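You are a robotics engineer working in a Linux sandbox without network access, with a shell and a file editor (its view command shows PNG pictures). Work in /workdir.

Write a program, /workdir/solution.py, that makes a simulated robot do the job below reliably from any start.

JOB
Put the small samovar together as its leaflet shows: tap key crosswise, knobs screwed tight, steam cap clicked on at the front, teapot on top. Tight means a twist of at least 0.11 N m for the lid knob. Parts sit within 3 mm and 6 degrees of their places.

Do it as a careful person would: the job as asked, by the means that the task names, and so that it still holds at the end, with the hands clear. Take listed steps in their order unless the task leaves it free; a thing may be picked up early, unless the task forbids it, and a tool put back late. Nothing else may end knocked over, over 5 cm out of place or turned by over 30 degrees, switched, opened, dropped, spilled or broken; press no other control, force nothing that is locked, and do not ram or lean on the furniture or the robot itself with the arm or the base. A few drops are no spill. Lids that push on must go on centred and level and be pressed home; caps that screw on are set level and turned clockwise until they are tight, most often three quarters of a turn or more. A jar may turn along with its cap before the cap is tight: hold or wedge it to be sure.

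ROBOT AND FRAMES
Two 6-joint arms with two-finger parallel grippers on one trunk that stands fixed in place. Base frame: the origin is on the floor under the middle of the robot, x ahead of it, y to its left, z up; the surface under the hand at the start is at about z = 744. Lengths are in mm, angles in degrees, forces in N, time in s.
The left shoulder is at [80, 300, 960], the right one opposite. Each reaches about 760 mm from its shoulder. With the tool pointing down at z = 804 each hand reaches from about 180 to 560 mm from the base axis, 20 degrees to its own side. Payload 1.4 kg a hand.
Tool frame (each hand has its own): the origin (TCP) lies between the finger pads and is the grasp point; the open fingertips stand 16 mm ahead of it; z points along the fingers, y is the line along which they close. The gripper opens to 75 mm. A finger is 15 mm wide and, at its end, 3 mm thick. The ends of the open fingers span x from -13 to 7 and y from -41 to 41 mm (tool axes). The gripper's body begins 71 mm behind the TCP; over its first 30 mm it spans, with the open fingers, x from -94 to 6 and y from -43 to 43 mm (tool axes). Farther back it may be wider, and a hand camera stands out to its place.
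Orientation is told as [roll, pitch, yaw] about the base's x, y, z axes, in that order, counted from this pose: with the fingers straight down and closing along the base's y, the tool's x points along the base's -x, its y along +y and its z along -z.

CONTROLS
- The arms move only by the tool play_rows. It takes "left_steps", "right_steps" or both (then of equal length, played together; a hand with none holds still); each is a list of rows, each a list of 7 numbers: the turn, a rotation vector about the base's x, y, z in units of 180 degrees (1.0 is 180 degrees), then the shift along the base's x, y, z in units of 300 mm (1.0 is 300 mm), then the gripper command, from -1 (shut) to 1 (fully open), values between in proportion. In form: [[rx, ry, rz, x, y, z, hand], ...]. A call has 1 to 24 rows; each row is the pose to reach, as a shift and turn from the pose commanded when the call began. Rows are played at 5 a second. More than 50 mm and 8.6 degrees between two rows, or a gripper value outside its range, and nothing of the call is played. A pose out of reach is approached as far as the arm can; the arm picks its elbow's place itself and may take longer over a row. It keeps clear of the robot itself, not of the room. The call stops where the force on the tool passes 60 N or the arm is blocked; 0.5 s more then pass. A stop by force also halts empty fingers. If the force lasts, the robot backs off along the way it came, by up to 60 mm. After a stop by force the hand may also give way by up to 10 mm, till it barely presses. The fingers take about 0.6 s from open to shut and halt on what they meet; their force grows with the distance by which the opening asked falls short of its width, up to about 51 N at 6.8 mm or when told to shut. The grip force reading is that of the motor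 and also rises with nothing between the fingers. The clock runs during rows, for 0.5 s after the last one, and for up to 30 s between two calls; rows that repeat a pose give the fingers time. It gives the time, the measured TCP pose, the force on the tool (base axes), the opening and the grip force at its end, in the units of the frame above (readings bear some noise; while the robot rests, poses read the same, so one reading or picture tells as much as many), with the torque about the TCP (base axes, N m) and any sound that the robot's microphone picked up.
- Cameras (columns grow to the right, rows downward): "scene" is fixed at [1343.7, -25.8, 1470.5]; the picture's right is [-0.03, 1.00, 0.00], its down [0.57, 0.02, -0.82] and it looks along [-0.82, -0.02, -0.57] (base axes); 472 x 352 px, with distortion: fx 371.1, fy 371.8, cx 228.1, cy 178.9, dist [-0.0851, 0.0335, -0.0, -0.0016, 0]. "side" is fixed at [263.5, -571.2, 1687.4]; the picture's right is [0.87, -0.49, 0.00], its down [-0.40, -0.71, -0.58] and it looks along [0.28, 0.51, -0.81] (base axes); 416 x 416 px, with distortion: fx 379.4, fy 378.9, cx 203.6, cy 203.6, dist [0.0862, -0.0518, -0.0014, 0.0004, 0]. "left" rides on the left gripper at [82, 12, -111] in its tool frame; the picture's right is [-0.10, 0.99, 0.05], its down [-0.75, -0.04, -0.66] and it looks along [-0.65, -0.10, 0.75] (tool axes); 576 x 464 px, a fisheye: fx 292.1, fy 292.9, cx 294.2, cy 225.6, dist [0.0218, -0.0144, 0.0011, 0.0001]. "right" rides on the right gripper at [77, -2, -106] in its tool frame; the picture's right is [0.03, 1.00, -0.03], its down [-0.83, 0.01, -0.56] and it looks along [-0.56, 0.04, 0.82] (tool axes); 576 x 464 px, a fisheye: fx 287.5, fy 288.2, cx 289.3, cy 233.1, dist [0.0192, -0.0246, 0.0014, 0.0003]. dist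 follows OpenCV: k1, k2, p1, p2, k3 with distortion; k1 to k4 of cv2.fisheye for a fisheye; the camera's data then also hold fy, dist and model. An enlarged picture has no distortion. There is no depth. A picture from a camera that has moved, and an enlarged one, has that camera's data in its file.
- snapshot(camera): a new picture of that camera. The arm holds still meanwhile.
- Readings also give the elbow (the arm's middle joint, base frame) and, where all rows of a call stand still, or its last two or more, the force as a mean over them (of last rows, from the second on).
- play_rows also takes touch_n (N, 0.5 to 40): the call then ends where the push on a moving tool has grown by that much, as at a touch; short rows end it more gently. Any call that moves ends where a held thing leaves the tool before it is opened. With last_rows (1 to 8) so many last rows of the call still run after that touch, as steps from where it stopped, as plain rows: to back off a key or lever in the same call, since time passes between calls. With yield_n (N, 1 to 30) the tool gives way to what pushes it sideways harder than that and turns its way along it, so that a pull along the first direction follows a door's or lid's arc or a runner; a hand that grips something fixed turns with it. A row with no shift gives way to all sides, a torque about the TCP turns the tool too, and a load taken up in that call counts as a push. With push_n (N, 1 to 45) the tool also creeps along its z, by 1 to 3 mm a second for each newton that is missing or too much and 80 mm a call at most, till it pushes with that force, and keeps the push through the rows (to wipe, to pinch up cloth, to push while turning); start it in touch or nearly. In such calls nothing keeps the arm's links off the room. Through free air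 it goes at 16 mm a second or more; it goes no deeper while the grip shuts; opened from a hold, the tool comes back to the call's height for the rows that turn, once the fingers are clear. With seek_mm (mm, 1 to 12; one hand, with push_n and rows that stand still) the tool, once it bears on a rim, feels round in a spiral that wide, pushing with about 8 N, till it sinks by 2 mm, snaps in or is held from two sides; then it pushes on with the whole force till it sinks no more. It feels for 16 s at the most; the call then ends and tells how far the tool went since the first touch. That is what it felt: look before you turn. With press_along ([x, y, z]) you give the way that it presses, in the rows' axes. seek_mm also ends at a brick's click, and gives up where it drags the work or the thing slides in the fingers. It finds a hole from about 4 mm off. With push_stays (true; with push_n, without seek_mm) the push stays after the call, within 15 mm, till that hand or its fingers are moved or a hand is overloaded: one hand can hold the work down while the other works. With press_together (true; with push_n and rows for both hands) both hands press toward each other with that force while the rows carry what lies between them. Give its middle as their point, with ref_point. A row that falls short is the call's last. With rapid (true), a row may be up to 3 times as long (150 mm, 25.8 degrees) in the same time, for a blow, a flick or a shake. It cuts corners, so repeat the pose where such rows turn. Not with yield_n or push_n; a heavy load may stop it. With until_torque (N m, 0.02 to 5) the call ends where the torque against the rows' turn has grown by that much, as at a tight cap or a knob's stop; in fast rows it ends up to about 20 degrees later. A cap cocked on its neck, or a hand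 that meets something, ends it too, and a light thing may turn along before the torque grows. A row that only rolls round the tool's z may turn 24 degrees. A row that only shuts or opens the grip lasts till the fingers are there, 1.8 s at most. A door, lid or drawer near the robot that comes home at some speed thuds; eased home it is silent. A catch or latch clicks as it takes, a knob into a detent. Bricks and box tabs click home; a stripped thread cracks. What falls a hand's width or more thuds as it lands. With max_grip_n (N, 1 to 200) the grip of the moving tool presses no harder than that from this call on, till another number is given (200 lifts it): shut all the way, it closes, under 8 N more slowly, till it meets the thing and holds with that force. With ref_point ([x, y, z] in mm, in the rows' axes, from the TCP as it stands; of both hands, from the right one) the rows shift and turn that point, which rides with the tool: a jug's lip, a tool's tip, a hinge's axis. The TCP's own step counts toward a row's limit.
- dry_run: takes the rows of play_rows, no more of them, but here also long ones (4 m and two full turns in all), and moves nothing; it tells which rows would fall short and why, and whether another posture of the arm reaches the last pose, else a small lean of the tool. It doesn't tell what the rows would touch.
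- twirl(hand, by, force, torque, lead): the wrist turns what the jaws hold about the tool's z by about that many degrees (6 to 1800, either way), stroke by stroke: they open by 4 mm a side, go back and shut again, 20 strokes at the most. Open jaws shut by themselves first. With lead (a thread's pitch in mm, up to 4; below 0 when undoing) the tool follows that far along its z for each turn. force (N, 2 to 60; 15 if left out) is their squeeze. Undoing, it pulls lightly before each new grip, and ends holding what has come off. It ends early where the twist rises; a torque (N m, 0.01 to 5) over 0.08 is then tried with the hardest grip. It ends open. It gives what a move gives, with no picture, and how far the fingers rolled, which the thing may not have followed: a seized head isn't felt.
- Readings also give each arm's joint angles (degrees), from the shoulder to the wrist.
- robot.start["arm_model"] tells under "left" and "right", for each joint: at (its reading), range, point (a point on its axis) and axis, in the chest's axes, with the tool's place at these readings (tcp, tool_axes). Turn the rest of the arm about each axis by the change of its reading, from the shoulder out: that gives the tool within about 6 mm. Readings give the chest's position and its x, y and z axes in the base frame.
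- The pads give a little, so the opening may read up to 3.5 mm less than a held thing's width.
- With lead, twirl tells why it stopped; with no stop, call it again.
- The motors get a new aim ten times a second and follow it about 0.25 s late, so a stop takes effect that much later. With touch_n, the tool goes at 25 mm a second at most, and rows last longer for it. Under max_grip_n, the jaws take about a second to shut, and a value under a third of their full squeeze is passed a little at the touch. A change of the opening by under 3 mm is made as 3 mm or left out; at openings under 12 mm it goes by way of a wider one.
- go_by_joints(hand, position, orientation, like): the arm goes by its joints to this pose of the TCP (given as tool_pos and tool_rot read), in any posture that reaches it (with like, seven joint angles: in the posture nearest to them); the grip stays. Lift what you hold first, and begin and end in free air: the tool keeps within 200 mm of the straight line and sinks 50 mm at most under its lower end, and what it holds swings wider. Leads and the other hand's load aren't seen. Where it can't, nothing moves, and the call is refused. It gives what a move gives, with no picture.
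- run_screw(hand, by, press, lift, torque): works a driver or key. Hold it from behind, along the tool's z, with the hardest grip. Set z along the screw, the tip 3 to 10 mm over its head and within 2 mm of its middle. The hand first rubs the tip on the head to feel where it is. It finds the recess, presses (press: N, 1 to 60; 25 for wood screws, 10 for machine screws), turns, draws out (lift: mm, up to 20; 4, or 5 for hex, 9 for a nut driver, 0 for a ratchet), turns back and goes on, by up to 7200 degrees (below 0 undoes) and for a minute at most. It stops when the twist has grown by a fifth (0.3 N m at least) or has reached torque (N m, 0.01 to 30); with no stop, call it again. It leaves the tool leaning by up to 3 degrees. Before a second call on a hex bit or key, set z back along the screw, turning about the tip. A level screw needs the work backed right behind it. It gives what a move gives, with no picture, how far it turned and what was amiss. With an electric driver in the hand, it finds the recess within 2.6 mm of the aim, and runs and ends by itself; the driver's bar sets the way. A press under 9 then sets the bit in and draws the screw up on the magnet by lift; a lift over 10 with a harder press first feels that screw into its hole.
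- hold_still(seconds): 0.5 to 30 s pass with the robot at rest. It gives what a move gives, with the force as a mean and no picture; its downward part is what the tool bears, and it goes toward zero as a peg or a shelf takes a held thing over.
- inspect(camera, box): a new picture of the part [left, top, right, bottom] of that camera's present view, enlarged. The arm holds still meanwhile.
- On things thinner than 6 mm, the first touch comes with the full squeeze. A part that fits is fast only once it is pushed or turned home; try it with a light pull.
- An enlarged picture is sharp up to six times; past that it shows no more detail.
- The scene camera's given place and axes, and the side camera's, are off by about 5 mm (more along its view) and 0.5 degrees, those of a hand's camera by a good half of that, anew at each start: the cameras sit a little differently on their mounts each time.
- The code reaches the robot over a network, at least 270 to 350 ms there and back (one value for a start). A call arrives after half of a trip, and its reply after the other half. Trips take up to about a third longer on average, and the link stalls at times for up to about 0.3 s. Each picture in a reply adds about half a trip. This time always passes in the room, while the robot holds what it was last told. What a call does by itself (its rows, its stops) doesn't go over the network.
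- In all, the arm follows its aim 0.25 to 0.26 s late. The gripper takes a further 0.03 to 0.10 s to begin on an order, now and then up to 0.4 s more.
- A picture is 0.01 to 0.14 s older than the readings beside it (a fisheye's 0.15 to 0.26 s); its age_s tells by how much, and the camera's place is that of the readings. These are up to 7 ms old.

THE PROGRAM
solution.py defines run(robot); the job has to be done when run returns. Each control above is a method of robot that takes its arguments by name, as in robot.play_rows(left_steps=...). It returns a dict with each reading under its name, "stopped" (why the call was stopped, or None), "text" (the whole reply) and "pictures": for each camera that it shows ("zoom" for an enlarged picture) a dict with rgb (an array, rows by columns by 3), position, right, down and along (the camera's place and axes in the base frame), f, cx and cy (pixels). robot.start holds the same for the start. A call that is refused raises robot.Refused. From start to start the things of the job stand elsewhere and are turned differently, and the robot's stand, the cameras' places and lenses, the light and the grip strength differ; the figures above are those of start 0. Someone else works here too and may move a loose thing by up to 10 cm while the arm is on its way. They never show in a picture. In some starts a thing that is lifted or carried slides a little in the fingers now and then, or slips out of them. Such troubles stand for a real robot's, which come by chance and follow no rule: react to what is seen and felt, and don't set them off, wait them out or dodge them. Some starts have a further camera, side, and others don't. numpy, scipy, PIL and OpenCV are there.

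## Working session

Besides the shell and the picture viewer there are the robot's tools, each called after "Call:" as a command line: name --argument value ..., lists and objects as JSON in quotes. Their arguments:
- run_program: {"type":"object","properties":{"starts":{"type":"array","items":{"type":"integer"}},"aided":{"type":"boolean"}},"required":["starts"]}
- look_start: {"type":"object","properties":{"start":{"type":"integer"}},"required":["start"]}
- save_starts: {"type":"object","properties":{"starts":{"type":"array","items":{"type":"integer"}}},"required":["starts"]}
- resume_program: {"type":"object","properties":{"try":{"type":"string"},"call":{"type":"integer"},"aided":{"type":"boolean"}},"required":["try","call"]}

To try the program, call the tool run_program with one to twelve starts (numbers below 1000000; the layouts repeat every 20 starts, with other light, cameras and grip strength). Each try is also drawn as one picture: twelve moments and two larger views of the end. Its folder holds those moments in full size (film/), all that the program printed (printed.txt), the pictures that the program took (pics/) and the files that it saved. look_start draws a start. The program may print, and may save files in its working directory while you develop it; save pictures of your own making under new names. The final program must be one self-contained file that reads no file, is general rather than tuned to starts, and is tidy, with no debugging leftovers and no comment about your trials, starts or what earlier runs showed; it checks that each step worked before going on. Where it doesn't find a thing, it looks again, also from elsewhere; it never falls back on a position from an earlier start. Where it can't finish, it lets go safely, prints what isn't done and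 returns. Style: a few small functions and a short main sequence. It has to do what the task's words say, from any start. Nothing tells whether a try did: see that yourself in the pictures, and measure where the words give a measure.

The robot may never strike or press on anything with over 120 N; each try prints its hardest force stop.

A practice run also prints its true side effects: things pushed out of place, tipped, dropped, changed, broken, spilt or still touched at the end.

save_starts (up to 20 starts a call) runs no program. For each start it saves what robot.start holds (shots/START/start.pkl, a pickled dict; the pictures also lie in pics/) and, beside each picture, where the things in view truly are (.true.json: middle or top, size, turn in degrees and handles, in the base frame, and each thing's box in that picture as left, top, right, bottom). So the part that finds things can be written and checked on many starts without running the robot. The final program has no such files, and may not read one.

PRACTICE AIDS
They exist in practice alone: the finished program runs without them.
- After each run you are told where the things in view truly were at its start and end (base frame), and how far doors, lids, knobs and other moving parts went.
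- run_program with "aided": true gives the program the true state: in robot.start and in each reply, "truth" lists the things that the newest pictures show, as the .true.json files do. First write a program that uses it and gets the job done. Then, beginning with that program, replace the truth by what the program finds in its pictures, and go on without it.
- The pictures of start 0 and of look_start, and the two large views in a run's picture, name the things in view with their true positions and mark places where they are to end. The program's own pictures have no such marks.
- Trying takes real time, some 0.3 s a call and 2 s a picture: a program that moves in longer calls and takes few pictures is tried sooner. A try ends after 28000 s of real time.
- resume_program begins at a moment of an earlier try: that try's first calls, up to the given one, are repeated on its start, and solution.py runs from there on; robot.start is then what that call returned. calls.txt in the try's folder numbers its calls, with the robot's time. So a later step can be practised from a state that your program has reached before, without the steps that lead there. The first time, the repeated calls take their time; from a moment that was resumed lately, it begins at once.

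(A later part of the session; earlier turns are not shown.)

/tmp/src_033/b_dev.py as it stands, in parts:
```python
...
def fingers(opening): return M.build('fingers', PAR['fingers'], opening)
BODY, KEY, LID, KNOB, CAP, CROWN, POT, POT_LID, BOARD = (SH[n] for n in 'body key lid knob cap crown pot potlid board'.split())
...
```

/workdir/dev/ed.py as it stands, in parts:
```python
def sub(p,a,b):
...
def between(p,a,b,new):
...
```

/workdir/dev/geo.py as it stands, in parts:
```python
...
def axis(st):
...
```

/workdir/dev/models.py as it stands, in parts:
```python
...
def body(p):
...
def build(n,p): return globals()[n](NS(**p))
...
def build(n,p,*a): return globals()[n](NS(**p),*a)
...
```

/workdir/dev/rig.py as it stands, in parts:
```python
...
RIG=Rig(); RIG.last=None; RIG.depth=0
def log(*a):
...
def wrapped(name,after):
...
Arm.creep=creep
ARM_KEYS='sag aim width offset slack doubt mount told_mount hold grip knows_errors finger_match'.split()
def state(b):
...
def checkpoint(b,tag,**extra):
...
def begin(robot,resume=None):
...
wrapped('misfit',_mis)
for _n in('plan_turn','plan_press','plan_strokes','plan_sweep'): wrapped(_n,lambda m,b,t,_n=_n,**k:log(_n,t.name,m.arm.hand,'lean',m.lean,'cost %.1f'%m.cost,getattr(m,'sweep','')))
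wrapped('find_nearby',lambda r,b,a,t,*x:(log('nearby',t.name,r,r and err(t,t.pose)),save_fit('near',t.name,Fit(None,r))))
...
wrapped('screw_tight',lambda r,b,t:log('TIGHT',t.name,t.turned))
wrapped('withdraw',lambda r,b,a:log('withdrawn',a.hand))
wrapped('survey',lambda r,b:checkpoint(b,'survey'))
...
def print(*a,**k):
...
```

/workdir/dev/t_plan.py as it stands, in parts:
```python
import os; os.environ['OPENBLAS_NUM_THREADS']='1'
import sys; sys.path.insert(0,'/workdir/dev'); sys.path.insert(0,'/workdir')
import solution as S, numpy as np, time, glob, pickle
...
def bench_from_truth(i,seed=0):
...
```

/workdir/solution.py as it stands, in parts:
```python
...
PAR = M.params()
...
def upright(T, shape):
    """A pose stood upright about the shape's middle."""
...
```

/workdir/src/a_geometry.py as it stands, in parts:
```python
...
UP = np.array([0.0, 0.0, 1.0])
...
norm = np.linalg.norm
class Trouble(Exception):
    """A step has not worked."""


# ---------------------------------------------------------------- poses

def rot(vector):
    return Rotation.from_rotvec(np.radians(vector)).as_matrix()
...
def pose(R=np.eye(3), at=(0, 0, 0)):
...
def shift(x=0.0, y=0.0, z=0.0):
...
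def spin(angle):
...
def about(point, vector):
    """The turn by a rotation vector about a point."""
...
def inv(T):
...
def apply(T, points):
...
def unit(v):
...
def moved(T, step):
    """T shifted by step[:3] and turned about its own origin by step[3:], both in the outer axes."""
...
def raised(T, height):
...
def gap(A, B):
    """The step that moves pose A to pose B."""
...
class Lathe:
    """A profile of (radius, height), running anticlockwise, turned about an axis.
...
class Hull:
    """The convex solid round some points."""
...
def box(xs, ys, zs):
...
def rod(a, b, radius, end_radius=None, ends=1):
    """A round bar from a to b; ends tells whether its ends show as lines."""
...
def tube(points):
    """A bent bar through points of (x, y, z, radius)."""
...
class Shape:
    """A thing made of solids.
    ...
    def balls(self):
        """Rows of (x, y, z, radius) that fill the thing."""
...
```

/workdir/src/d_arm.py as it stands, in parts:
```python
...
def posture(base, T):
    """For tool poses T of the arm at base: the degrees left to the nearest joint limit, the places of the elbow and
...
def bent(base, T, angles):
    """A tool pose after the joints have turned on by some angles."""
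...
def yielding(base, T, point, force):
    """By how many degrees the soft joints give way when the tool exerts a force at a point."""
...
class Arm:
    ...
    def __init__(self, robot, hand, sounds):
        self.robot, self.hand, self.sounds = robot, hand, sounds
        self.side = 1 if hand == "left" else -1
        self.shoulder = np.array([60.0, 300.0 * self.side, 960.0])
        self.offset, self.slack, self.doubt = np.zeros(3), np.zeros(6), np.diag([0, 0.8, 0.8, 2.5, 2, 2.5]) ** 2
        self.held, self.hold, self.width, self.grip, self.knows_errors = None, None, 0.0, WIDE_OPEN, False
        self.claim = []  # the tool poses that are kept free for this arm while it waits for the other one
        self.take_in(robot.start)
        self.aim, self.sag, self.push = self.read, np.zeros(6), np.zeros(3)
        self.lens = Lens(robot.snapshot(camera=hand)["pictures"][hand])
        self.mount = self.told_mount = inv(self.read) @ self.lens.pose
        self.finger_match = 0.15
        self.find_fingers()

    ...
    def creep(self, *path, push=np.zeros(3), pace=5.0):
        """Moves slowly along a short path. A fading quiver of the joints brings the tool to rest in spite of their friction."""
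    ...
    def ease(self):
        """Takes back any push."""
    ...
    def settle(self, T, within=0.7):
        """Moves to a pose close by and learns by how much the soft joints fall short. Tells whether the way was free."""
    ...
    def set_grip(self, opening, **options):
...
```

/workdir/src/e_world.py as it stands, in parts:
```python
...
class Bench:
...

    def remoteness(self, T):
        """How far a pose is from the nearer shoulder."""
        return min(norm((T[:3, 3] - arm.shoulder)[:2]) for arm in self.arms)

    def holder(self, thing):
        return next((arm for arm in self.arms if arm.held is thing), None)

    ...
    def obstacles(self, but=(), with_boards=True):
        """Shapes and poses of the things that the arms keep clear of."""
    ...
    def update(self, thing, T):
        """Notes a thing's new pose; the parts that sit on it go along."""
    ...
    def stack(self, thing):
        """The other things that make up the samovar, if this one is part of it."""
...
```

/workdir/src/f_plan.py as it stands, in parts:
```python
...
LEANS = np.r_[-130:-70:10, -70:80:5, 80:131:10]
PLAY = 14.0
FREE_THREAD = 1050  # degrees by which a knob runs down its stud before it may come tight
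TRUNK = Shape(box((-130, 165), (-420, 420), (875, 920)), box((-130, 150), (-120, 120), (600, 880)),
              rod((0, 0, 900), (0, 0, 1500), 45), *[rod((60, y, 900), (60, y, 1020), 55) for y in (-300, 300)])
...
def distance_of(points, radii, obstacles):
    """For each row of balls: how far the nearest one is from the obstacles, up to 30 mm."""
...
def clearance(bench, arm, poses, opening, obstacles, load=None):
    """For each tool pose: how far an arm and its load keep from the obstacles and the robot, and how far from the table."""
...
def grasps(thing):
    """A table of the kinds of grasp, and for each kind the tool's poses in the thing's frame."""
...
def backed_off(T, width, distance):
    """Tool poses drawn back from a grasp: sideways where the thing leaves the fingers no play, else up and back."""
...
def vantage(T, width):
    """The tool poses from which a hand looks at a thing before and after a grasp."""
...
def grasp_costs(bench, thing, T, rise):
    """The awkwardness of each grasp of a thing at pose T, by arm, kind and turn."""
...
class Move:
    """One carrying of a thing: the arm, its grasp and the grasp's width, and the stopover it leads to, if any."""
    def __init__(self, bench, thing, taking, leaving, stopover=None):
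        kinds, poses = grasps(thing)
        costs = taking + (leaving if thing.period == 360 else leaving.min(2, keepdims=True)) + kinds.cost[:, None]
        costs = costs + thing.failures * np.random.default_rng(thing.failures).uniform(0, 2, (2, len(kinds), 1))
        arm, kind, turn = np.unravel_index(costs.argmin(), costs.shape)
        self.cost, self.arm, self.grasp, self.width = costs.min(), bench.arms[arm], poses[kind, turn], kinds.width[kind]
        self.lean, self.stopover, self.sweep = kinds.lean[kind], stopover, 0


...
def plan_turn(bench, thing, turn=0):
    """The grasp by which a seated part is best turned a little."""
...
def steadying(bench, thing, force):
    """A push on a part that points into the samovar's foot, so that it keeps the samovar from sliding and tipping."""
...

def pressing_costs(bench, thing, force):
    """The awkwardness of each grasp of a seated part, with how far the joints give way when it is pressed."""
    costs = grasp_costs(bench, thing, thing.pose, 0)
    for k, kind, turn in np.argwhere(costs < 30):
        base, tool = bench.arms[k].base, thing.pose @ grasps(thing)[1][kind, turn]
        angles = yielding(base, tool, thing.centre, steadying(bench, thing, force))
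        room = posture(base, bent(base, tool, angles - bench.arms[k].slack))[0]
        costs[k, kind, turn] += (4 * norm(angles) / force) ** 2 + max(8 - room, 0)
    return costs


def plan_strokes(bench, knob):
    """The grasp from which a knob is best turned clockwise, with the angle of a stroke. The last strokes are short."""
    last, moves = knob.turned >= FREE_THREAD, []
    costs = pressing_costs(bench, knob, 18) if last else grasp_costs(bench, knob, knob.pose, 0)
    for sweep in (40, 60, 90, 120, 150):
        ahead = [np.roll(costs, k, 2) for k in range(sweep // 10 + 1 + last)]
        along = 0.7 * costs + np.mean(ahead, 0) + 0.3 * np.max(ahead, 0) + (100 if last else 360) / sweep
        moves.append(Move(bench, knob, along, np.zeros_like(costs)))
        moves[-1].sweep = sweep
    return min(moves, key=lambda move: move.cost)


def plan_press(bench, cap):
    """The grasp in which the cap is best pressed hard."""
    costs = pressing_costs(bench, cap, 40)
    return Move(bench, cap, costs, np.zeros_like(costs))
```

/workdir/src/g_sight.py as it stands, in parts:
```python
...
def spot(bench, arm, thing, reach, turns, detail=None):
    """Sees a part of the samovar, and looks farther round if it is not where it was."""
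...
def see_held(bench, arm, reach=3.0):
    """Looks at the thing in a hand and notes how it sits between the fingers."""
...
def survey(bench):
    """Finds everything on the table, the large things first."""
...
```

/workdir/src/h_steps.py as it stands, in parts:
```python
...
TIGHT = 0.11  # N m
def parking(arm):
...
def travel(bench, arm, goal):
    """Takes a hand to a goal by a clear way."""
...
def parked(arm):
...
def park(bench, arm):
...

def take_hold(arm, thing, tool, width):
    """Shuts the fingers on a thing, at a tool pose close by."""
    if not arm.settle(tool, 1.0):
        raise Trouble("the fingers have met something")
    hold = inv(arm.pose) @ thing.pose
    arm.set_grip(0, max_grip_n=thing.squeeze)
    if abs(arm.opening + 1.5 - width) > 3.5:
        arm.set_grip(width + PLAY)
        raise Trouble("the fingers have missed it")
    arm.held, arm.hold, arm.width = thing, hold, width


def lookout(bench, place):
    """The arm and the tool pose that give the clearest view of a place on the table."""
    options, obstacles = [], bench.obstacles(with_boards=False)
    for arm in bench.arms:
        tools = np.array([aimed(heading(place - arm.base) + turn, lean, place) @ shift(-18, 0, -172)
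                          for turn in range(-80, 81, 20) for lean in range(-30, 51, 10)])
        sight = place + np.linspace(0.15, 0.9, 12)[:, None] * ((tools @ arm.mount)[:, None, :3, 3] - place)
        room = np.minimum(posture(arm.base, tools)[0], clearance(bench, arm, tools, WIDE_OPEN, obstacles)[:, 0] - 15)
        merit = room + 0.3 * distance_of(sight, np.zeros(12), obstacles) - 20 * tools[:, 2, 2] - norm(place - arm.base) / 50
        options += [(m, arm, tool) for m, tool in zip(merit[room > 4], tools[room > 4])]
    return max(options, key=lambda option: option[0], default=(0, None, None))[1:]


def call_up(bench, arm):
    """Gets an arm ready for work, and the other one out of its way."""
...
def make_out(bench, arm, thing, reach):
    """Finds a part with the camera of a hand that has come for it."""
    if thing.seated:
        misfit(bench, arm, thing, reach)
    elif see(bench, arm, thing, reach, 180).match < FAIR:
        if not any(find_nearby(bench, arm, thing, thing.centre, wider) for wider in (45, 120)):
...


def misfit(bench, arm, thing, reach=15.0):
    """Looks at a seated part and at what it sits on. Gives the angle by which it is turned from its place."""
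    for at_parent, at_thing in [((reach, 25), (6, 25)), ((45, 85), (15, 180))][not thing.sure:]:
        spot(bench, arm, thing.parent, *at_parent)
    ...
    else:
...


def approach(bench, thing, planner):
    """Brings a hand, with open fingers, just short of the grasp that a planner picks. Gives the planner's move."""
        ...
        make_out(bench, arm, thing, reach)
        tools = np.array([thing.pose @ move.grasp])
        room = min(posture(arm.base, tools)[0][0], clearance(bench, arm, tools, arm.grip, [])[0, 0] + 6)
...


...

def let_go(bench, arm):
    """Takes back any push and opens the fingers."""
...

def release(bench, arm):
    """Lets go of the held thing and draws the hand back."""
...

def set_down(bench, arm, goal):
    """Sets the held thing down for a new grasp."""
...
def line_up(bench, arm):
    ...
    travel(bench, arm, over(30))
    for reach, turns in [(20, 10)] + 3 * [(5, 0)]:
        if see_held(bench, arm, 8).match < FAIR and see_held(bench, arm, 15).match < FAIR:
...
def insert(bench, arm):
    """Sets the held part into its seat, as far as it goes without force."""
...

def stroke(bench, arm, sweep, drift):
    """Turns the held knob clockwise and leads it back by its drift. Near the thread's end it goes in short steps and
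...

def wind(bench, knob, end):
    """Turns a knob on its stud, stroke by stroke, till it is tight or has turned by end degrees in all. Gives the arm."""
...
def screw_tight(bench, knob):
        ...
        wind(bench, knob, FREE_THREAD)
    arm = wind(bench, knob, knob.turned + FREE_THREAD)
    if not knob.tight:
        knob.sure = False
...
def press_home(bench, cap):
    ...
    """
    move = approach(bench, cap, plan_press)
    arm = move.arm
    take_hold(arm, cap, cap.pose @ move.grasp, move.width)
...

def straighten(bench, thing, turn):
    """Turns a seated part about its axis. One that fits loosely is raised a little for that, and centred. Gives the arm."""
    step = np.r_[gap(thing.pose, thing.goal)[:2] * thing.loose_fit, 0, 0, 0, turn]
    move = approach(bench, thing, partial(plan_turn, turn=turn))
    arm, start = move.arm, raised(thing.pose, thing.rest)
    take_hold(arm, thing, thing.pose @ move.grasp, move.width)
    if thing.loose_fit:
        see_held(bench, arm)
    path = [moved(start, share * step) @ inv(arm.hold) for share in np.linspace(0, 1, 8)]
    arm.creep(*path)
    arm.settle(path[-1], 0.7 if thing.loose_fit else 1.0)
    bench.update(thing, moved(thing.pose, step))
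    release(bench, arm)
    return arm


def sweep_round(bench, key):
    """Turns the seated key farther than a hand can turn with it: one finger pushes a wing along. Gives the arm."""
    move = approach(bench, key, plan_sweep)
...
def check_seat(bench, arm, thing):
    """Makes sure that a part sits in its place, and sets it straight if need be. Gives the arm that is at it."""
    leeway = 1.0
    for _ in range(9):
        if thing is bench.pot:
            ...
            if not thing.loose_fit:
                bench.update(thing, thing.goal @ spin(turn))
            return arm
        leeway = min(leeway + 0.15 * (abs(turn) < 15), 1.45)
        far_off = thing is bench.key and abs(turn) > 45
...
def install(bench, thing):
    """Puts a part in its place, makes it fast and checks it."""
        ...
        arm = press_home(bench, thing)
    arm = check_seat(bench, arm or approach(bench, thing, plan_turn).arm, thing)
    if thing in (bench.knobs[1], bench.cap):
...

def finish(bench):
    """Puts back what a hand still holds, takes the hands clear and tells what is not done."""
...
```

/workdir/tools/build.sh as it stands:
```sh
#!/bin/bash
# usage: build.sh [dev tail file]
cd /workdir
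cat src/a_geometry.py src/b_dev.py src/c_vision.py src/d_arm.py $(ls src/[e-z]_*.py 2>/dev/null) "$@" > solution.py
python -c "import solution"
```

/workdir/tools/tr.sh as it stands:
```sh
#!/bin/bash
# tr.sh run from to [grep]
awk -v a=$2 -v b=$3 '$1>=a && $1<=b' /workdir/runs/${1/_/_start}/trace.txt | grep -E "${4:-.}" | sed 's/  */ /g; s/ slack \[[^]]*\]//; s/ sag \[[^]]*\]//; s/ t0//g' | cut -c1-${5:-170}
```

```bash
cd /workdir && cat > /tmp/e.py <<'E'
import sys; sys.path.insert(0,'/workdir/dev')
from ed import sub,between
A,C,D,W,P,G,H=('src/'+n for n in('a_geometry.py','c_vision.py','d_arm.py','e_world.py','f_plan.py','g_sight.py','h_steps.py'))
between(W,'    def remoteness(','    def holder(','')
sub(D,"kept free for this arm while it waits for the other one","kept free for this arm while it holds the samovar")
sub(P,"self.lean, self.stopover, self.sweep = kinds.lean[kind], stopover, 0","self.lean, self.stopover = kinds.lean[kind], stopover")
sub(P,"PLAY = 14.0\n","PLAY = 14.0\nHANDY = np.array([430.0, 0.0])  # where both hands reach the samovar well\n")
sub(P,"    costs = pressing_costs(bench, knob, 18) if last else grasp_costs(bench, knob, knob.pose, 0)\n","    costs = grasp_costs(bench, knob, knob.pose, 0)\n")
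between(P,'def pressing_costs(','def plan_strokes(','')
between(P,'def plan_press(',None,'''def plan_press(bench, cap):
    """The grasp in which the cap is best pressed hard: one in which the joints give way little."""
    costs = grasp_costs(bench, cap, cap.pose, 0)
    for k, kind, turn in np.argwhere(costs < 30):
        base, tool = bench.arms[k].base, cap.pose @ grasps(cap)[1][kind, turn]
        angles = yielding(base, tool, cap.centre, steadying(bench, cap, 40))
        room = posture(base, bent(base, tool, angles - bench.arms[k].slack))[0]
        costs[k, kind, turn] += (norm(angles) / 10) ** 2 + max(8 - room, 0)
    return Move(bench, cap, costs, np.zeros_like(costs))


def plan_hold(bench, body, work):
    """The grasp of a handle of the samovar that leaves the other hand the best move for its work."""
    (kinds, poses), costs = grasps(body), grasp_costs(bench, body, body.pose, 0)
    groups = 4 * np.arange(2)[:, None, None] + 2 * (poses[..., 0, 3] > 0) + (kinds.lean[:, None] > 70)
    moves = [Move(bench, body, costs, np.where(groups == k, 0, np.inf)) for k in range(8)]
    for move in moves:
        move.arm.claim = [body.pose @ move.grasp, vantage(body.pose @ move.grasp, move.width)]
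        move.cost += work().cost if move.cost < 20 else np.inf
        move.arm.claim = []
    return min(moves, key=lambda move: move.cost)


def plan_drag(bench, body):
    """The move that slides the samovar a short way over free table, toward where both hands reach it."""
    goals = np.array([shift(*(rot(turn * UP) @ [40, 0, 0])) @ body.pose for turn in range(0, 360, 15)])
    room = distance_of(np.array([apply(T, BODY.balls[:, :3]) for T in goals]), BODY.balls[:, 3],
                       bench.obstacles([body, *bench.stack(body)]))
    goal = goals[(norm(goals[:, :2, 3] - HANDY, axis=1) - 5 * np.minimum(room, 15)).argmin()]
    return Move(bench, body, grasp_costs(bench, body, body.pose, 0), grasp_costs(bench, body, goal, 0), goal)
''')
between(H,'def take_hold(','def lookout(','''def clasp(arm, thing, tool, width):
    """Shuts the fingers on a thing, at a tool pose close by. Gives the thing's pose in the tool's frame."""
    if not arm.settle(tool, 1.0):
        raise Trouble("the fingers have met something")
    hold, arm.width = inv(arm.pose) @ thing.pose, width
    arm.set_grip(0, max_grip_n=thing.squeeze)
    if abs(arm.opening + 1.5 - width) > 3.5:
        raise Trouble(f"the fingers have missed the {thing.name}")
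    return hold


def take_hold(arm, thing, tool, width):
    arm.hold = clasp(arm, thing, tool, width)
    arm.held = thing


''')
sub(H,'''    """Finds a part with the camera of a hand that has come for it."""
    if thing.seated:
''','''    """Finds a thing with the camera of a hand that has come for it."""
    if thing is bench.body:
        spot(bench, arm, thing, reach, 25)
    elif thing.seated:
''')
between(H,'def approach(','        tools = np.array([thing.pose @ move.grasp])','''def visit(bench, thing, planner):
    """Brings a hand, with open fingers, to where it sees the grasp that a planner picks. Gives the planner's move."""
    move = planner(bench, thing)
    if move.cost > 50:
        raise OutOfReach(f"no grasp of the {thing.name} is in reach")
    call_up(bench, move.arm)
    travel(bench, move.arm, vantage(thing.pose @ move.grasp, move.width))
    move.arm.set_grip(move.width + PLAY)
    return move


def approach(bench, thing, planner):
    """Brings a hand just short of the grasp that a planner picks. Gives the planner's move."""
    for reach in (25, 15, 15, 15, 15):
        expected, move = thing.pose, visit(bench, thing, planner)
        arm = move.arm
        make_out(bench, arm, thing, reach)
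''')
sub(A,'''    """A step has not worked."""
''','''    """A step has not worked."""


class OutOfReach(Trouble):
    """No hand can do a step where things stand now."""
''')
between(H,'def let_go(','def set_down(','''def let_go(arm):
    """Takes back any push and opens the fingers."""
    if arm.held and not arm.held.seated:
        arm.held.pose = arm.pose @ arm.hold
    arm.held, arm.claim = None, []
    arm.ease()
    arm.set_grip(arm.width + PLAY)


def release(arm):
    """Lets go and draws the hand back."""
    if arm.grip == 0:
        let_go(arm)
    arm.creep(arm.pose, backed_off(arm.pose, arm.width, 30), vantage(arm.pose, arm.width))


''')
sub(H,"release(bench, arm)","release(arm)"); sub(H,"let_go(bench, arm)","let_go(arm)")
sub(H,"[(20, 10)] + 3","[(20, 30)] + 3")
sub(H,"((45, 85), (15, 180))","((45, 85), (35, 180))")
between(H,'def stroke(','def wind(','''def steady(bench, part, planner):
    """Has one hand hold the samovar by a handle, for the other one to work at a part."""
    move = approach(bench, bench.body, partial(plan_hold, work=partial(planner, bench, part)))
    tool = bench.body.pose @ move.grasp
    clasp(move.arm, bench.body, tool, move.width)
    move.arm.claim = [tool, vantage(tool, move.width)]


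def draw_closer(bench):
    """Slides the samovar by a handle to where the hands reach it better."""
    move = approach(bench, bench.body, plan_drag)
    hold = clasp(move.arm, bench.body, bench.body.pose @ move.grasp, move.width)
    move.arm.creep(move.stopover @ inv(hold))
    bench.update(bench.body, move.stopover)
    release(move.arm)


def stroke(bench, arm, sweep, drift):
    """Turns the held knob clockwise and leads it back by its drift. Near the thread's end it goes in short steps and
    braces the lid against turning along. Tells whether the twist has stayed well over TIGHT."""
    knob, start = arm.held, arm.pose
    angle, excess, last = 0, 0.0, knob.turned >= FREE_THREAD
    brace, against = 1.0 * last, unit(np.cross(UP, knob.centre - bench.lid.centre))
    while angle < sweep + 12 * (excess > 0):
        step = sweep if not last else 2 if excess else 6
        path = [shift(*(-drift * a / sweep)) @ about(knob.centre, -a * UP) @ start for a in range(angle, angle + step + 1, 2)]
        arm.creep(*path, push=steadying(bench, knob, 7) + brace * against)
        angle, knob.turned = angle + step, knob.turned + step
        brace = np.clip(brace + 0.25 * gap(arm.pose, path[-1])[:3] @ against, -2, 6)
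        excess = max(excess + arm.twist - 1.5 * TIGHT, 0) * last
        if excess > 0.15:
            return True
    return False


''')
sub(H,'''    arm = wind(bench, knob, knob.turned + FREE_THREAD)
''','''    steady(bench, knob, plan_strokes)
    arm = wind(bench, knob, knob.turned + FREE_THREAD)
''')
sub(H,'''    move = approach(bench, cap, plan_press)
''','''    steady(bench, cap, plan_press)
    move = approach(bench, cap, plan_press)
''')
between(H,'def straighten(','def sweep_round(','''def straighten(bench, thing, turn):
    """Turns a seated part about its axis. Any but the key is raised a little for that, and centred. Gives the arm."""
    lifted = thing is not bench.key
    step = np.r_[gap(thing.pose, thing.goal)[:2] * lifted, 0, 0, 0, turn]
    move = approach(bench, thing, partial(plan_turn, turn=turn))
    arm, start = move.arm, raised(thing.pose, 1.5 * lifted)
    take_hold(arm, thing, thing.pose @ move.grasp, move.width)
    if thing.loose_fit:
        see_held(bench, arm)
    path = [moved(start, share * step) @ inv(arm.hold) for share in np.linspace(0, 1, 8)]
    arm.creep(*path)
    arm.settle(path[-1], 0.7 if thing.loose_fit else 1.0)
    bench.update(thing, moved(thing.pose, step))
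    release(arm)
    return arm


''')
sub(H,'''sets it straight if need be. Gives the arm that is at it."""
    leeway = 1.0
''','''sets it straight if need be."""
    leeway = 1.2 if thing.done else 1.0
''')
sub(H,'''                bench.update(thing, thing.goal @ spin(turn))
            return arm
''','''                bench.update(thing, thing.goal @ spin(turn))
            return
''')
between(H,"    arm = check_seat(bench, arm or",'def finish(','''    check_seat(bench, arm or visit(bench, thing, plan_turn).arm, thing)
    for part in thing.disturbs:
        check_seat(bench, visit(bench, part, plan_turn).arm, part)
    for arm in bench.arms:
        if arm.claim:
            release(arm)


def withdraw(bench, arm):
    """Frees a hand from what it is at, and takes it out of the way."""
    for attempt in range(4):
        with contextlib.suppress(Trouble, bench.robot.Refused):
            if parked(arm):
                return
            if attempt % 2 or arm.held and not arm.held.seated:
                arm.move(raised(arm.pose, arm.held.depth + 15 if arm.held else 40))
            elif arm.grip == 0 or clearance(bench, arm, arm.pose[None], arm.opening, bench.obstacles())[0, 0] < 12:
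                release(arm)
            park(bench, arm)


def persist(bench, thing):
    """Installs a part. After any trouble the hands withdraw, and everything is looked for anew."""
    too_far = False
    while not thing.done:
        try:
            if too_far and norm(bench.body.pose[:2, 3] - HANDY) > 150:
                draw_closer(bench)
            install(bench, thing)
            thing.done = True
        except (Trouble, bench.robot.Refused) as trouble:
            print(f"{thing.name}: {trouble}")
            thing.failures, too_far = thing.failures + 1, isinstance(trouble, OutOfReach)
            if thing.failures > 6:
                raise
            for arm in sorted(bench.arms, key=lambda arm: len(arm.claim)):
                withdraw(bench, arm)
            survey(bench)


''')
sub('dev/rig.py',"for _n in('plan_turn',","for _n in('plan_hold','plan_drag','plan_turn',")
sub('dev/rig.py',"log(_n,t.name,m.arm.hand,'lean',m.lean,","RIG.inplan and _n!='plan_hold' or log(_n,t.name,m.arm.hand,'lean',m.lean,'w',m.width,")
sub('dev/rig.py',"for _n in('plan_hold'","""RIG.inplan=0; _ph=plan_hold
def plan_hold(*a,**k):
    RIG.inplan=1
    try: return _ph(*a,**k)
    finally: RIG.inplan=0
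for _n in('plan_hold'""")
sub('dev/rig.py',"ARM_KEYS='sag","ARM_KEYS='claim sag")
sub('dev/rig.py',"wrapped('withdraw'","wrapped('steady',lambda r,b,t,p:checkpoint(b,t.name+' steadied'))\nwrapped('wind',lambda r,b,t,e:checkpoint(b,t.name+' wound'))\nwrapped('withdraw'")
E
python /tmp/e.py && tools/build.sh && cat > dev/t_hold.py <<'E'
from t_plan import *
def put(a,T,o): a.read=T; a.opening=o
for i in range(int(sys.argv[1]),20,2):
    b=bench_from_truth(i); t0=time.time(); o=''
    for th in b.parts[:5]:
        th.pose=th.goal; th.seated=True; th.turned=1060
        if not th.fastens: continue
        for a in b.arms: put(a,S.parking(a),37); a.claim=[]
        planner=S.plan_press if th is b.cap else S.plan_strokes
        h=S.plan_hold(b,b.body,lambda:planner(b,th)); T=b.body.pose@h.grasp
        put(h.arm,T,h.width); h.arm.claim=[T,S.vantage(T,h.width)]; m=planner(b,th)
        o+=f" | H{h.arm.hand[0]}{h.lean}w{h.width:.0f}{'+-'[int(h.grasp[0,3]<0)]}/{h.cost-m.cost:.0f} {m.lean}s{getattr(m,'sweep',0)}/{m.cost:.0f} L{S.plan_turn(b,b.lid,5).cost:.0f}"
    print(i,b.body.pose[:2,3].round(),o,'%.0fs'%(time.time()-t0),flush=True)
E
cd dev && (python t_hold.py 0 > /tmp/h0 & python t_hold.py 1 > /tmp/h1; wait; cat /tmp/h0 /tmp/h1)
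```

```text
0 [558. -17.]  | Hr30w14+/0 60s60/3 L7 | Hl45w14-/0 40s60/2 L4 | Hl75w14-/2 30s0/9 L3 8s
2 [ 569. -185.]  | Hr25w14+/0 70s60/3 L6 | Hl55w14-/1 35s60/3 L6 | Hl75w14-/2 25s0/7 L3 6s
4 [ 443. -237.]  | Hr25w14+/0 60s60/3 L6 | Hl50w14-/1 25s60/2 L3 | Hl75w14-/2 25s0/7 L2 9s
6 [405.  -7.]  | Hr25w14+/0 40s90/2 L3 | Hl25w50-/0 25s90/2 L4 | Hl75w50-/2 15s0/3 L2 14s
8 [ 490. -138.]  | Hr25w14+/0 45s60/2 L4 | Hl35w50-/0 30s90/2 L4 | Hl35w50-/0 15s0/3 L5 9s
10 [522.  19.]  | Hr25w50+/0 45s60/2 L6 | Hl45w14-/0 40s60/2 L3 | Hr25w50+/-0 35s0/8 L8 9s
12 [ 497. -224.]  | Hr25w14+/0 65s60/3 L6 | Hl60w50-/1 30s90/2 L2 | Hl60w50-/1 15s0/2 L2 9s
14 [419. -89.]  | Hr25w14+/0 35s60/2 L4 | Hl30w50-/0 25s90/2 L3 | Hl30w50-/0 30s0/7 L4 14s
16 [457. -72.]  | Hr25w50+/0 50s60/3 L15 | Hl45w14-/0 30s90/2 L3 | Hr75w50+/2 25s0/5 L4 11s
18 [422. -80.]  | Hr25w50+/0 35s60/2 L5 | Hl45w14-/0 25s90/2 L3 | Hr75w50+/2 20s0/4 L3 14s
1 [448.  32.]  | Hl25w14+/0 45s90/2 L4 | Hr25w50-/0 30s90/2 L5 | Hr75w14-/2 25s0/10 L2 10s
3 [491. 107.]  | Hr35w14+/0 40s60/2 L4 | Hl45w14-/0 45s60/2 L5 | Hr45w14+/0 35s0/8 L5 11s
5 [ 541. -190.]  | Hr25w14+/0 65s60/3 L6 | Hl55w14-/1 25s60/2 L3 | Hl90w14+/4 20s0/4 L4 9s
7 [398. -33.]  | Hr25w14+/0 40s90/2 L3 | Hl25w50-/0 25s90/2 L4 | Hl75w50-/2 15s0/3 L2 14s
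9 [360. -86.]  | Hl25w50+/0 25s90/2 L4 | Hr25w50-/0 30s90/2 L4 | Hl75w50+/2 10s0/4 L2 11s
11 [ 529. -153.]  | Hr25w14+/0 60s60/3 L6 | Hl45w14-/0 30s60/2 L3 | Hl75w14+/2 30s0/6 Linf 9s
13 [433.  91.]  | Hr25w50+/0 25s90/2 L5 | Hl45w14-/0 35s60/2 L3 | Hr25w50+/0 35s0/8 L6 13s
15 [466.  33.]  | Hr25w14+/0 35s60/2 L4 | Hl25w50-/0 40s90/2 L4 | Hr75w14+/2 25s0/7 L2 11s
17 [446. -28.]  | Hr25w14+/0 35s90/2 L4 | Hl25w50-/0 25s60/2 L7 | Hl75w50-/2 15s0/3 L2 11s
19 [ 562. -150.]  | Hr30w14+/0 60s60/3 L6 | Hl50w50-/1 50s60/3 L4 | Hl50w50-/1 20s0/4 L4 7s
```

```bash
cd /workdir && cat > /tmp/e.py <<'E'
import sys; sys.path.insert(0,'/workdir/dev')
from ed import sub,between
A,C,D,W,P,G,H=('src/'+n for n in('a_geometry.py','c_vision.py','d_arm.py','e_world.py','f_plan.py','g_sight.py','h_steps.py'))
sub(P,"def plan_hold(bench, body, work):","def plan_hold(bench, body, part, planner):")
sub(P,"the best move for its work.","the best moves at a part and at the lid.")
sub(P,"        move.cost += work().cost if move.cost < 20 else np.inf\n","        move.cost += planner(bench, part).cost + min(plan_turn(bench, bench.lid).cost, 60) / 4 if move.cost < 20 else np.inf\n")
sub(H,"work=partial(planner, bench, part)","part=part, planner=planner")
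E
python /tmp/e.py; tools/tr.sh 033_64 236 258 'see|plan|push' 110; cat dev/mkcp.py
```

```text
238 see r lid knob 1 0.67/558 off [13.0 -6.5 2.4] err[6.7 -5.0 2.3] yaw0 tilt0/0
242 push [-2.2 -2.1 -1.0 -0.0] F [-1.4 -0.1 6.2] Mz 0.02 450 -188 910 y-124 | 446 -241 894 y-95 | 414 -239 832
246 see r lid knob 1 0.68/557 off [13.1 -6.5 2.4] err[7.4 -5.3 1.9] yaw0 tilt0/0
250 push [-1.8 -1.5 -1.2 -0.0] F [-0.8 -0.6 6.5] Mz 0.01 450 -187 910 y176 | 445 -240 894 y-95 | 414 -239 832 
254 plan_strokes lid knob 1 right lean 15 cost 6.7 90
256 see r lid 0.60/374 off [16.8 -8.3 2.2] err[11.1 -6.2 2.1] yaw-0 tilt0/0
257 see r lid knob 1 0.58/557 off [16.9 -8.2 2.3] err[10.9 -6.7 2.1] yaw0 tilt0/0
import sys,pickle,glob
d='/workdir/runs/'+sys.argv[1].replace('_','_start'); n=int(sys.argv[2]); f=open(d+'/log.pks','rb'); st=None
while 1:
    try: e=pickle.load(f)
    except EOFError: break
    if e['call']=='case' and e['after']['n']==n: st=e['after']
c=pickle.load(open(sorted(glob.glob(d+'/cp_*.pkl'))[0],'rb'))
pickle.dump(dict(st,start=c['start'],extra={}),open(d+'/cp_%03d.pkl'%n,'wb')); print('ok')
```

```bash
cd /workdir && cat > dev/r3.py <<'E'
def run(robot):
    b,_=begin(robot,'/workdir/runs/033_start62/cp_303.pkl'); k=b.knobs[0]; RIG.patience=1
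    try:
        for a in b.arms: withdraw(b,a)
        k.disturbs=[b.lid]
        persist(b,k)
        draw_closer(b)
    except Exception: log(traceback.format_exc()); raise
    finish(b)
E
tools/build.sh dev/rig.py dev/r3.py
```

```text
(no output)
```

Call:
resume_program --try "033_start62" --call 303 --aided true

```text
start 62: the program ran to its end; ended at 1155 s after 93 calls; force stops 0; side effects: none; picture: runs/036_start62/film.png
truly, at the start (base frame, mm): small samovar middle [538.0, -183.0, 837.0], turned -94.0 degrees; tap key middle [432.0, 33.0, 776.0], turned -173.0 degrees; small samovar lid middle [601.0, 60.0, 762.0], turned 92.0 degrees; samovar crown middle [558.0, -480.0, 765.0], turned 6.0 degrees; spotted teapot middle [431.0, -441.0, 776.0], turned -127.0 degrees; spotted teapot lid middle [508.0, -549.0, 761.0], turned -64.0 degrees; lid knob middle [431.0, 145.0, 764.0], turned -124.0 degrees; lid knob middle [403.0, 108.0, 764.0], turned 156.0 degrees; steam cap middle [433.0, -336.0, 756.0], turned -106.0 degrees; teapot board middle [473.0, -452.0, 743.0], turned -129.0 degrees; samovar lid board middle [524.0, 75.0, 752.0], turned -99.0 degrees; orange t-shirt middle [470.0, -739.0, 769.0], its own corners (two of the hem, then the upper outer ends) [[464.0, -818.0, 739.0], [465.0, -746.0, 739.0], [574.0, -703.0, 739.0], [387.0, -783.0, 739.0]], the middle of its top edge [504.0, -659.0, 742.0], 21% lying open
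truly, at the end (base frame, mm): small samovar middle [506.0, -157.0, 837.0], turned -92.0 degrees; tap key middle [437.0, -155.0, 832.0], turned 88.0 degrees; small samovar lid middle [539.0, -158.0, 899.0], turned -93.0 degrees; samovar crown middle [558.0, -480.0, 765.0], turned 6.0 degrees; spotted teapot middle [431.0, -441.0, 776.0], turned -127.0 degrees; spotted teapot lid middle [508.0, -549.0, 761.0], turned -64.0 degrees; lid knob middle [542.0, -105.0, 914.0], turned 168.0 degrees; lid knob middle [403.0, 108.0, 764.0], turned 156.0 degrees; steam cap middle [433.0, -336.0, 756.0], turned -106.0 degrees; orange t-shirt middle [470.0, -739.0, 769.0], its own corners (two of the hem, then the upper outer ends) [[464.0, -818.0, 739.0], [465.0, -746.0, 739.0], [574.0, -703.0, 739.0], [387.0, -783.0, 739.0]], the middle of its top edge [504.0, -659.0, 742.0], 21% lying open; teapot board middle [473.0, -452.0, 743.0], turned -129.0 degrees
Not done: lid knob 2, steam cap, crown, teapot, teapot lid
```

```bash
cd /workdir; tools/tr.sh 036_62 0 999 'see|plan|push|MISFIT|PRINT|TROUBLE|TIGHT|max_grip' 150 | sed 's/ off \[.*//'
```

```text
309 plan_hold samovar right lean 25 w 14.2 cost 5.1 
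312 see r samovar 0.43/356
315 see r samovar 0.42/364
318 play r 1 [0.0 0.0 0.0 0.0 0.0 0.0] {'max_grip_n': 30.0} g0 -> open 14.8 F [0.9 0.0 -0.2] Mz 0.07
318 plan_strokes lid knob 1 left lean 70 w 22.6 cost 3.5 60
320 see l lid 0.52/333
321 see l lid knob 1 0.72/526
321 MISFIT lid knob 1 [0.4 0.3 0.1 0.0] true 569 -138 914 y-157 / 571 -191 899 y-88 / 538 -189 837 y-95
324 see l lid knob 1 0.61/542
330 play l 1 [0.0 0.0 0.0 0.0 0.0 0.0] {'max_grip_n': 200.0} g0 -> open 21.6 F [2.1 -2.1 -0.3] Mz 0.00
332 push [-3.9 -3.8 -3.1 -0.6] F [1.4 -0.5 6.6] Mz 0.04 567 -140 914 y-163 | 570 -193 899 y-88 | 538 -189 837 y-95
333 push [-2.0 -1.8 -3.2 -0.5] F [-1.2 0.4 5.7] Mz -0.02 569 -139 914 y-169 | 570 -192 899 y-89 | 538 -189 837 y-95
334 push [-0.7 -0.6 -3.3 -0.2] F [-1.4 1.3 5.5] Mz 0.08 569 -138 914 y-174 | 569 -191 899 y-90 | 538 -189 837 y-95
335 push [0.6 0.2 -3.3 -0.0] F [1.9 -1.9 5.1] Mz 0.1 570 -137 914 y-180 | 568 -190 899 y-92 | 537 -188 837 y-95
336 push [2.4 0.7 -3.7 0.5] F [-2.9 1.6 6.2] Mz 0.09 572 -137 914 y175 | 568 -190 899 y-94 | 537 -188 837 y-94
337 push [1.2 -0.6 -3.5 0.5] F [3.9 -3.8 5.1] Mz 0.07 572 -136 914 y169 | 567 -189 899 y-95 | 536 -187 837 y-94
338 push [1.0 -0.7 -3.7 1.0] F [2.2 -1.5 4.3] Mz 0.13 572 -136 914 y164 | 566 -189 899 y-96 | 536 -187 837 y-94
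339 push [3.4 1.7 -3.7 1.6] F [2.3 -0.6 4.6] Mz 0.2 575 -133 914 y159 | 565 -185 899 y-101 | 533 -184 837 y-93
340 push [3.3 1.8 -3.6 1.6] F [3.3 -1.4 4.9] Mz 0.18 575 -133 914 y157 | 563 -184 899 y-103 | 532 -183 837 y-93
341 push [3.3 1.8 -3.8 1.9] F [2.5 -0.9 5.7] Mz 0.21 575 -133 914 y156 | 562 -184 899 y-104 | 531 -183 837 y-93
342 push [3.4 1.7 -4.0 1.7] F [4.5 -1.4 5.4] Mz 0.26 576 -132 914 y154 | 561 -183 899 y-106 | 530 -182 837 y-93
346 TIGHT lid knob 1 1104
347 see l lid 0.00/0
348 see l lid 0.56/346
349 see l lid knob 1 0.72/529
349 MISFIT lid knob 1 [-0.1 0.2 0.1 0.0] true 576 -133 914 y154 / 561 -184 899 y-106 / 530 -183 837 y-93
349 plan_turn lid left lean 70 w 49.0 cost 5.1 
352 see l samovar 0.32/366
353 see l lid 0.49/337
353 MISFIT lid [-1.4 0.8 -0.4 -12.2] true 561 -184 899 y-106 / 530 -183 837 y-93 / 530 -183 837 y-93
353 plan_turn lid left lean 75 w 49.0 cost 5.4 
355 see l samovar 0.33/337
356 see l lid 0.54/335
356 MISFIT lid [-3.0 2.0 -0.3 -12.5] true 561 -184 899 y-106 / 530 -183 837 y-93 / 530 -183 837 y-93
359 see l lid 0.43/302
364 play l 1 [0.0 0.0 0.0 0.0 0.0 0.0] {'max_grip_n': 30.0} g0 -> open 47.2 F [-6.2 8.7 0.5] Mz -0.11
375 see l samovar 0.36/345
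376 see l lid 0.54/330
376 MISFIT lid [-2.0 1.0 -0.6 -0.6] true 563 -185 899 y-94 / 532 -183 837 y-93 / 532 -183 837 y-93
380 plan_drag samovar left lean 60 w 14.2 cost 1.2 
384 see l samovar 0.43/320
387 see l samovar 0.45/404
390 play l 1 [0.0 0.0 0.0 0.0 0.0 0.0] {'max_grip_n': 30.0} g0 -> open 14.8 F [6.4 -6.3 0.1] Mz -0.15
396 PRINT Not done: lid knob 2, steam cap, crown, teapot, teapot lid
```

View /workdir/runs/036_start62/film.png

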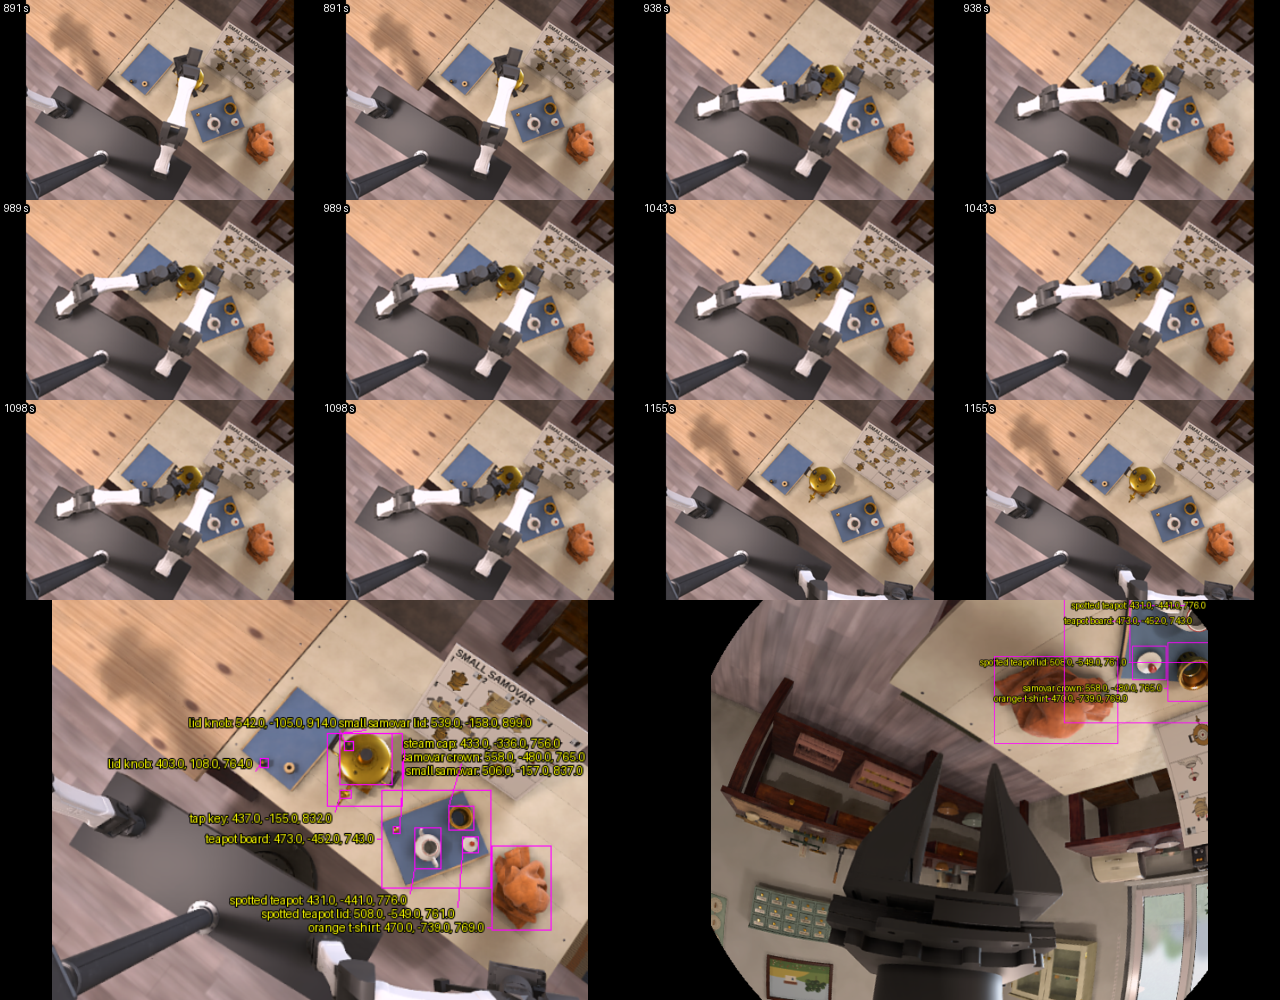

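```bash
cd /workdir && cat > src/b_models.py <<'E'


# ---------------------------------------------------------------- models
# Each stands on z = 0 with its axis upright. The tap and the vent are at -y, the teapot's handle is at +x.

def band(z):
    return [(70.3, z - 2.4, 0), (71.3, z - 1.6, 1), (71.3, z, 1), (70.3, z + 0.8, 1)]


def dot(turn):
    way = rot(turn * UP)[:, 0]
    return Lathe([(0, -1), (5.7, 0, 1), (0, 0.3)], 38.6 * way + 29.9 * UP, way, 16)


BODY = Shape(
    Lathe([(0, 17.5), (45.2, 17.5, 0), (45.2, 17.7), (30.9, 25.4, 0), (26.9, 30.4, 1), (26.9, 43, 1), (45.1, 50.7, 0),
           (61.7, 65.4, 0), (69.7, 85.9, 0), *band(108), *band(137.5), (68.4, 146.8, 1), (70.3, 151.9), (63.4, 151.9),
           (63.4, 99, 0), (50, 84, 0), (0, 84)], sides=64),
    Lathe([(0, 79), (19.15, 79, 0), (19.15, 195.9, 0), (17.2, 199), (15.9, 199, 1), (0, 199)]),
    marks=[box((-54, 54), (-54, 54), (11.7, 18.5)),
           Lathe([(0, 56.1), (8.7, 56.1), (8.7, 61.5, 0), (11.4, 61.5), (11.4, 85.6), (6.9, 85.6), (6.3, 84.4), (6.3, 62, 0),
                  (0, 62)], (0, -102, 0)),
           rod((0, -58, 72.8), (0, -88, 72.8), 5.8, ends=0), rod((0, -87, 72.8), (0, -94, 72.8), 6.75),
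           rod((0, -110, 72.8), (0, -117.7, 72.8), 5.15),
           *tube([(0, -117.7, 72.8, 4.5), (0, -123.7, 71.2, 4.5), (0, -128.1, 66.8, 4.5), (0, -129.7, 60.8, 4.5)]),
           Lathe([(0, 49.3), (4.5, 49.3), (4.5, 60.8, 0), (0, 60.8)], (0, -129.7, 0), sides=24),
           *[rod((x, -24.9, 136), (x, 24.9, 136), 7.1) for x in (-98.2, 98.2)]])
KEY = Shape(
    Lathe([(0, 0), (4.2, 0), (5.9, 3.2, 0), (5.9, 19.9), (9.4, 19.9), (9.4, 23.1), (3.65, 23.1), (3.65, 27.9, 0), (0, 27.9)]),
    Hull([(side * x, y, z) for x, z in [(0, 23.9), (14.8, 37.4), (16.3, 41.7), (13.2, 52.4), (0, 57.6)]
          for side in (-1, 1) for y in (-3, 3)]))
LID = Shape(
    Lathe([(20, 10.9, 0), (62, 5, 0), (62, 0, 0), (65, 0), (65, 6, 0), (70.3, 6), (70.3, 8.95), (61, 10.9, 0), (48, 13.5, 0),
           (33.5, 14.05, 1), (32.3, 13.95, 1), (24.4, 13.9, 0), (24.4, 30.85), (21.45, 30.85), (20, 29.45)], sides=64),
    marks=[*[Lathe([(0, 11), (2.8, 11, 0), (2.8, 21.6, 0), (2, 22.95), (0, 22.95)], (x, 0, 0), sides=20) for x in (-52.75, 52.75)],
           Lathe([(0, 12), (5.35, 12, 0), (5.35, 19.95, 0), (4.45, 20.85, 1), (2.9, 20.85, 1), (0, 20.85)], (0, -47.8, 0), sides=24)])
KNOB = Shape(Lathe([(0, 11), (3.3, 11, 0), (3.3, 1), (4.3, 0), (8.5, 0), (8.5, 12, 1), (11.5, 17, 0), (11.5, 31), (7, 35.1),
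                    (3.9, 35.1, 0), (3.9, 35.9), (0, 35.9)]))
CAP = Shape(Lathe([(0, 0), (9.45, 0), (9.45, 14), (3.1, 18.95, 0), (0, 18.95)]))
CROWN = Shape(Lathe([(21.4, 0), (24.7, 0), (24.7, 16), (36.1, 28.8), (36.1, 37.95), (32.5, 37.95), (30.45, 35.85), (30.45, 31, 0),
                     (26.5, 31), (21.55, 17), (21.4, 15.85, 1)], sides=48))
POT = Shape(
    Lathe([(0, 0), (28.1, 0), (28.1, 8, 1), BELLY, (23.5, 59.6, 1),
           (22.6, 60.9, 0), (22, 60.9, 1), (19.35, 60.1, 1), (19.35, 48, None), (0, 48)], sides=48),
    marks=[*map(dot, range(0, 360, 36)),
           *tube([(x, 0, z, 3.7) for x, z in [(29, 46), (48.5, 50.2), (57.8, 44.9), (58.4, 29.8), (47.9, 20.8), (33.7, 17.8)]]),
           *tube([(-34.5, 0, 22.2, 6.05), (-51.1, 0, 30.1, 4.9), (-54.8, 0, 42.3, 4.3), (-58.3, 0, 54.9, 3.5)])])
POT_LID = Shape(Lathe([(0, 0), (19.2, 0), (19.2, 7.2), (23.5, 7.2), (23.5, 9.2), (14, 13.6, 0), (5.6, 15.85, 1), (7.4, 23.8, 1),
                       (7.4, 27.2), (3.95, 30.3), (0, 30.3)]))
BOARD = Shape(box((-105, 105), (-135, 135), (0, 9)), *[box((99 * side, 105 * side), (-135, 135), (8, 12)) for side in (-1, 1)])
RING = Shape(Lathe([(6.3, 8, 0), (16.4, 8, 0), (16.4, 30), (7.5, 30), (6.3, 28.8)], (51, -89, 0), sides=32))
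RING_BOARD = Shape(*BOARD.solids, *RING.solids)


@lru_cache(None)
def fingers(opening):
    """The two fingers in the tool's frame."""
    cuts = [(15.5, 4.2, -7.4, 2.9, 0), (-14, 6.6, -31.65, 6.35, 0.5), (-28, 6.8, -47, 12, 3), (-52, 7, -88, 21.6, 8)]
    pieces = [Hull([(x, side * (opening / 2 + y), z) for z, front, back, thick, inset in pair
                    for x, y in ((front, 0), (front, thick), (back, thick), (back, inset))])
              for side in (-1, 1) for pair in zip(cuts, cuts[1:])]
    shape = Shape(*pieces, bulk=[box((-94, 7), (-opening / 2 - 21, opening / 2 + 21), (-66, -53))])
    e = shape.edges
    shape.edges = e[((abs(e[:, 2] - e[:, 5]) > 1) | (e[:, 2] > 15.4)) & ((e[:, 6:9] * e[:, 9:12]).sum(1) < 0.95)]
    return shape
E
python - <<'E'
import sys; sys.path[:0]=['/workdir','/workdir/dev']
import numpy as np, subprocess
subprocess.run(['/workdir/tools/build.sh'])
import solution as S
print(list(S.PAR),S.PAR['board'])
b=S.POT.solids[0].corners[3:12]; t=[f"({r:.1f}, {z:.1f}, {k})".replace('.0,',',') for r,z,k in b]
s=open('/workdir/src/b_models.py').read().replace('BELLY, (23.5, 59.6, 1),\n           (22.6, 60.9, 0), (22, 60.9, 1), ',', '.join(t[:4])+',\n           '+', '.join(t[4:])+', (23.5, 59.6, 1),\n           (22.6, 60.9, 0), (22, 60.9, 1), ')
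open('/workdir/src/b_models.py','w').write(s)
ns={}; exec(open('/workdir/src/a_geometry.py').read()+s,ns)
from scipy.spatial import cKDTree
def key(e): return np.c_[(e[:,:3]+e[:,3:6])/2,abs(e[:,:3]-e[:,3:6]),(e[:,6:9]+e[:,9:12]),5*e[:,12:]]
for n in 'BODY KEY LID KNOB CAP CROWN POT POT_LID BOARD RING_BOARD'.split()+[30]:
    a,c=(getattr(S,n),ns[n]) if n!=30 else (S.fingers(30),ns['fingers'](30))
    print(n,len(a.edges),len(c.edges),cKDTree(key(a.edges)).query(key(c.edges))[0].max().round(2),abs(a.centre-c.centre).max().round(2))
E
```

```text
['knob', 'cap', 'key', 'lid', 'crown', 'pot', 'potlid', 'body', 'fingers', 'board'] {'X': 105, 'Y': 135, 'w': 6, 'rx': 51, 'ry': -89, 'R': 16.4, 'rc': 7.5, 'rb': 6.3}
BODY 3548 3548 0.09 0.02
KEY 464 464 0.1 0.02
LID 1624 1624 0.06 0.0
KNOB 600 600 0.08 0.0
CAP 200 200 0.04 0.0
CROWN 672 672 0.06 0.0
POT 1968 1968 0.12 0.03
POT_LID 640 640 0.08 0.01
BOARD 36 36 0.0 0.0
RING_BOARD 228 228 0.0 0.0
30 32 32 0.08 0.0
```

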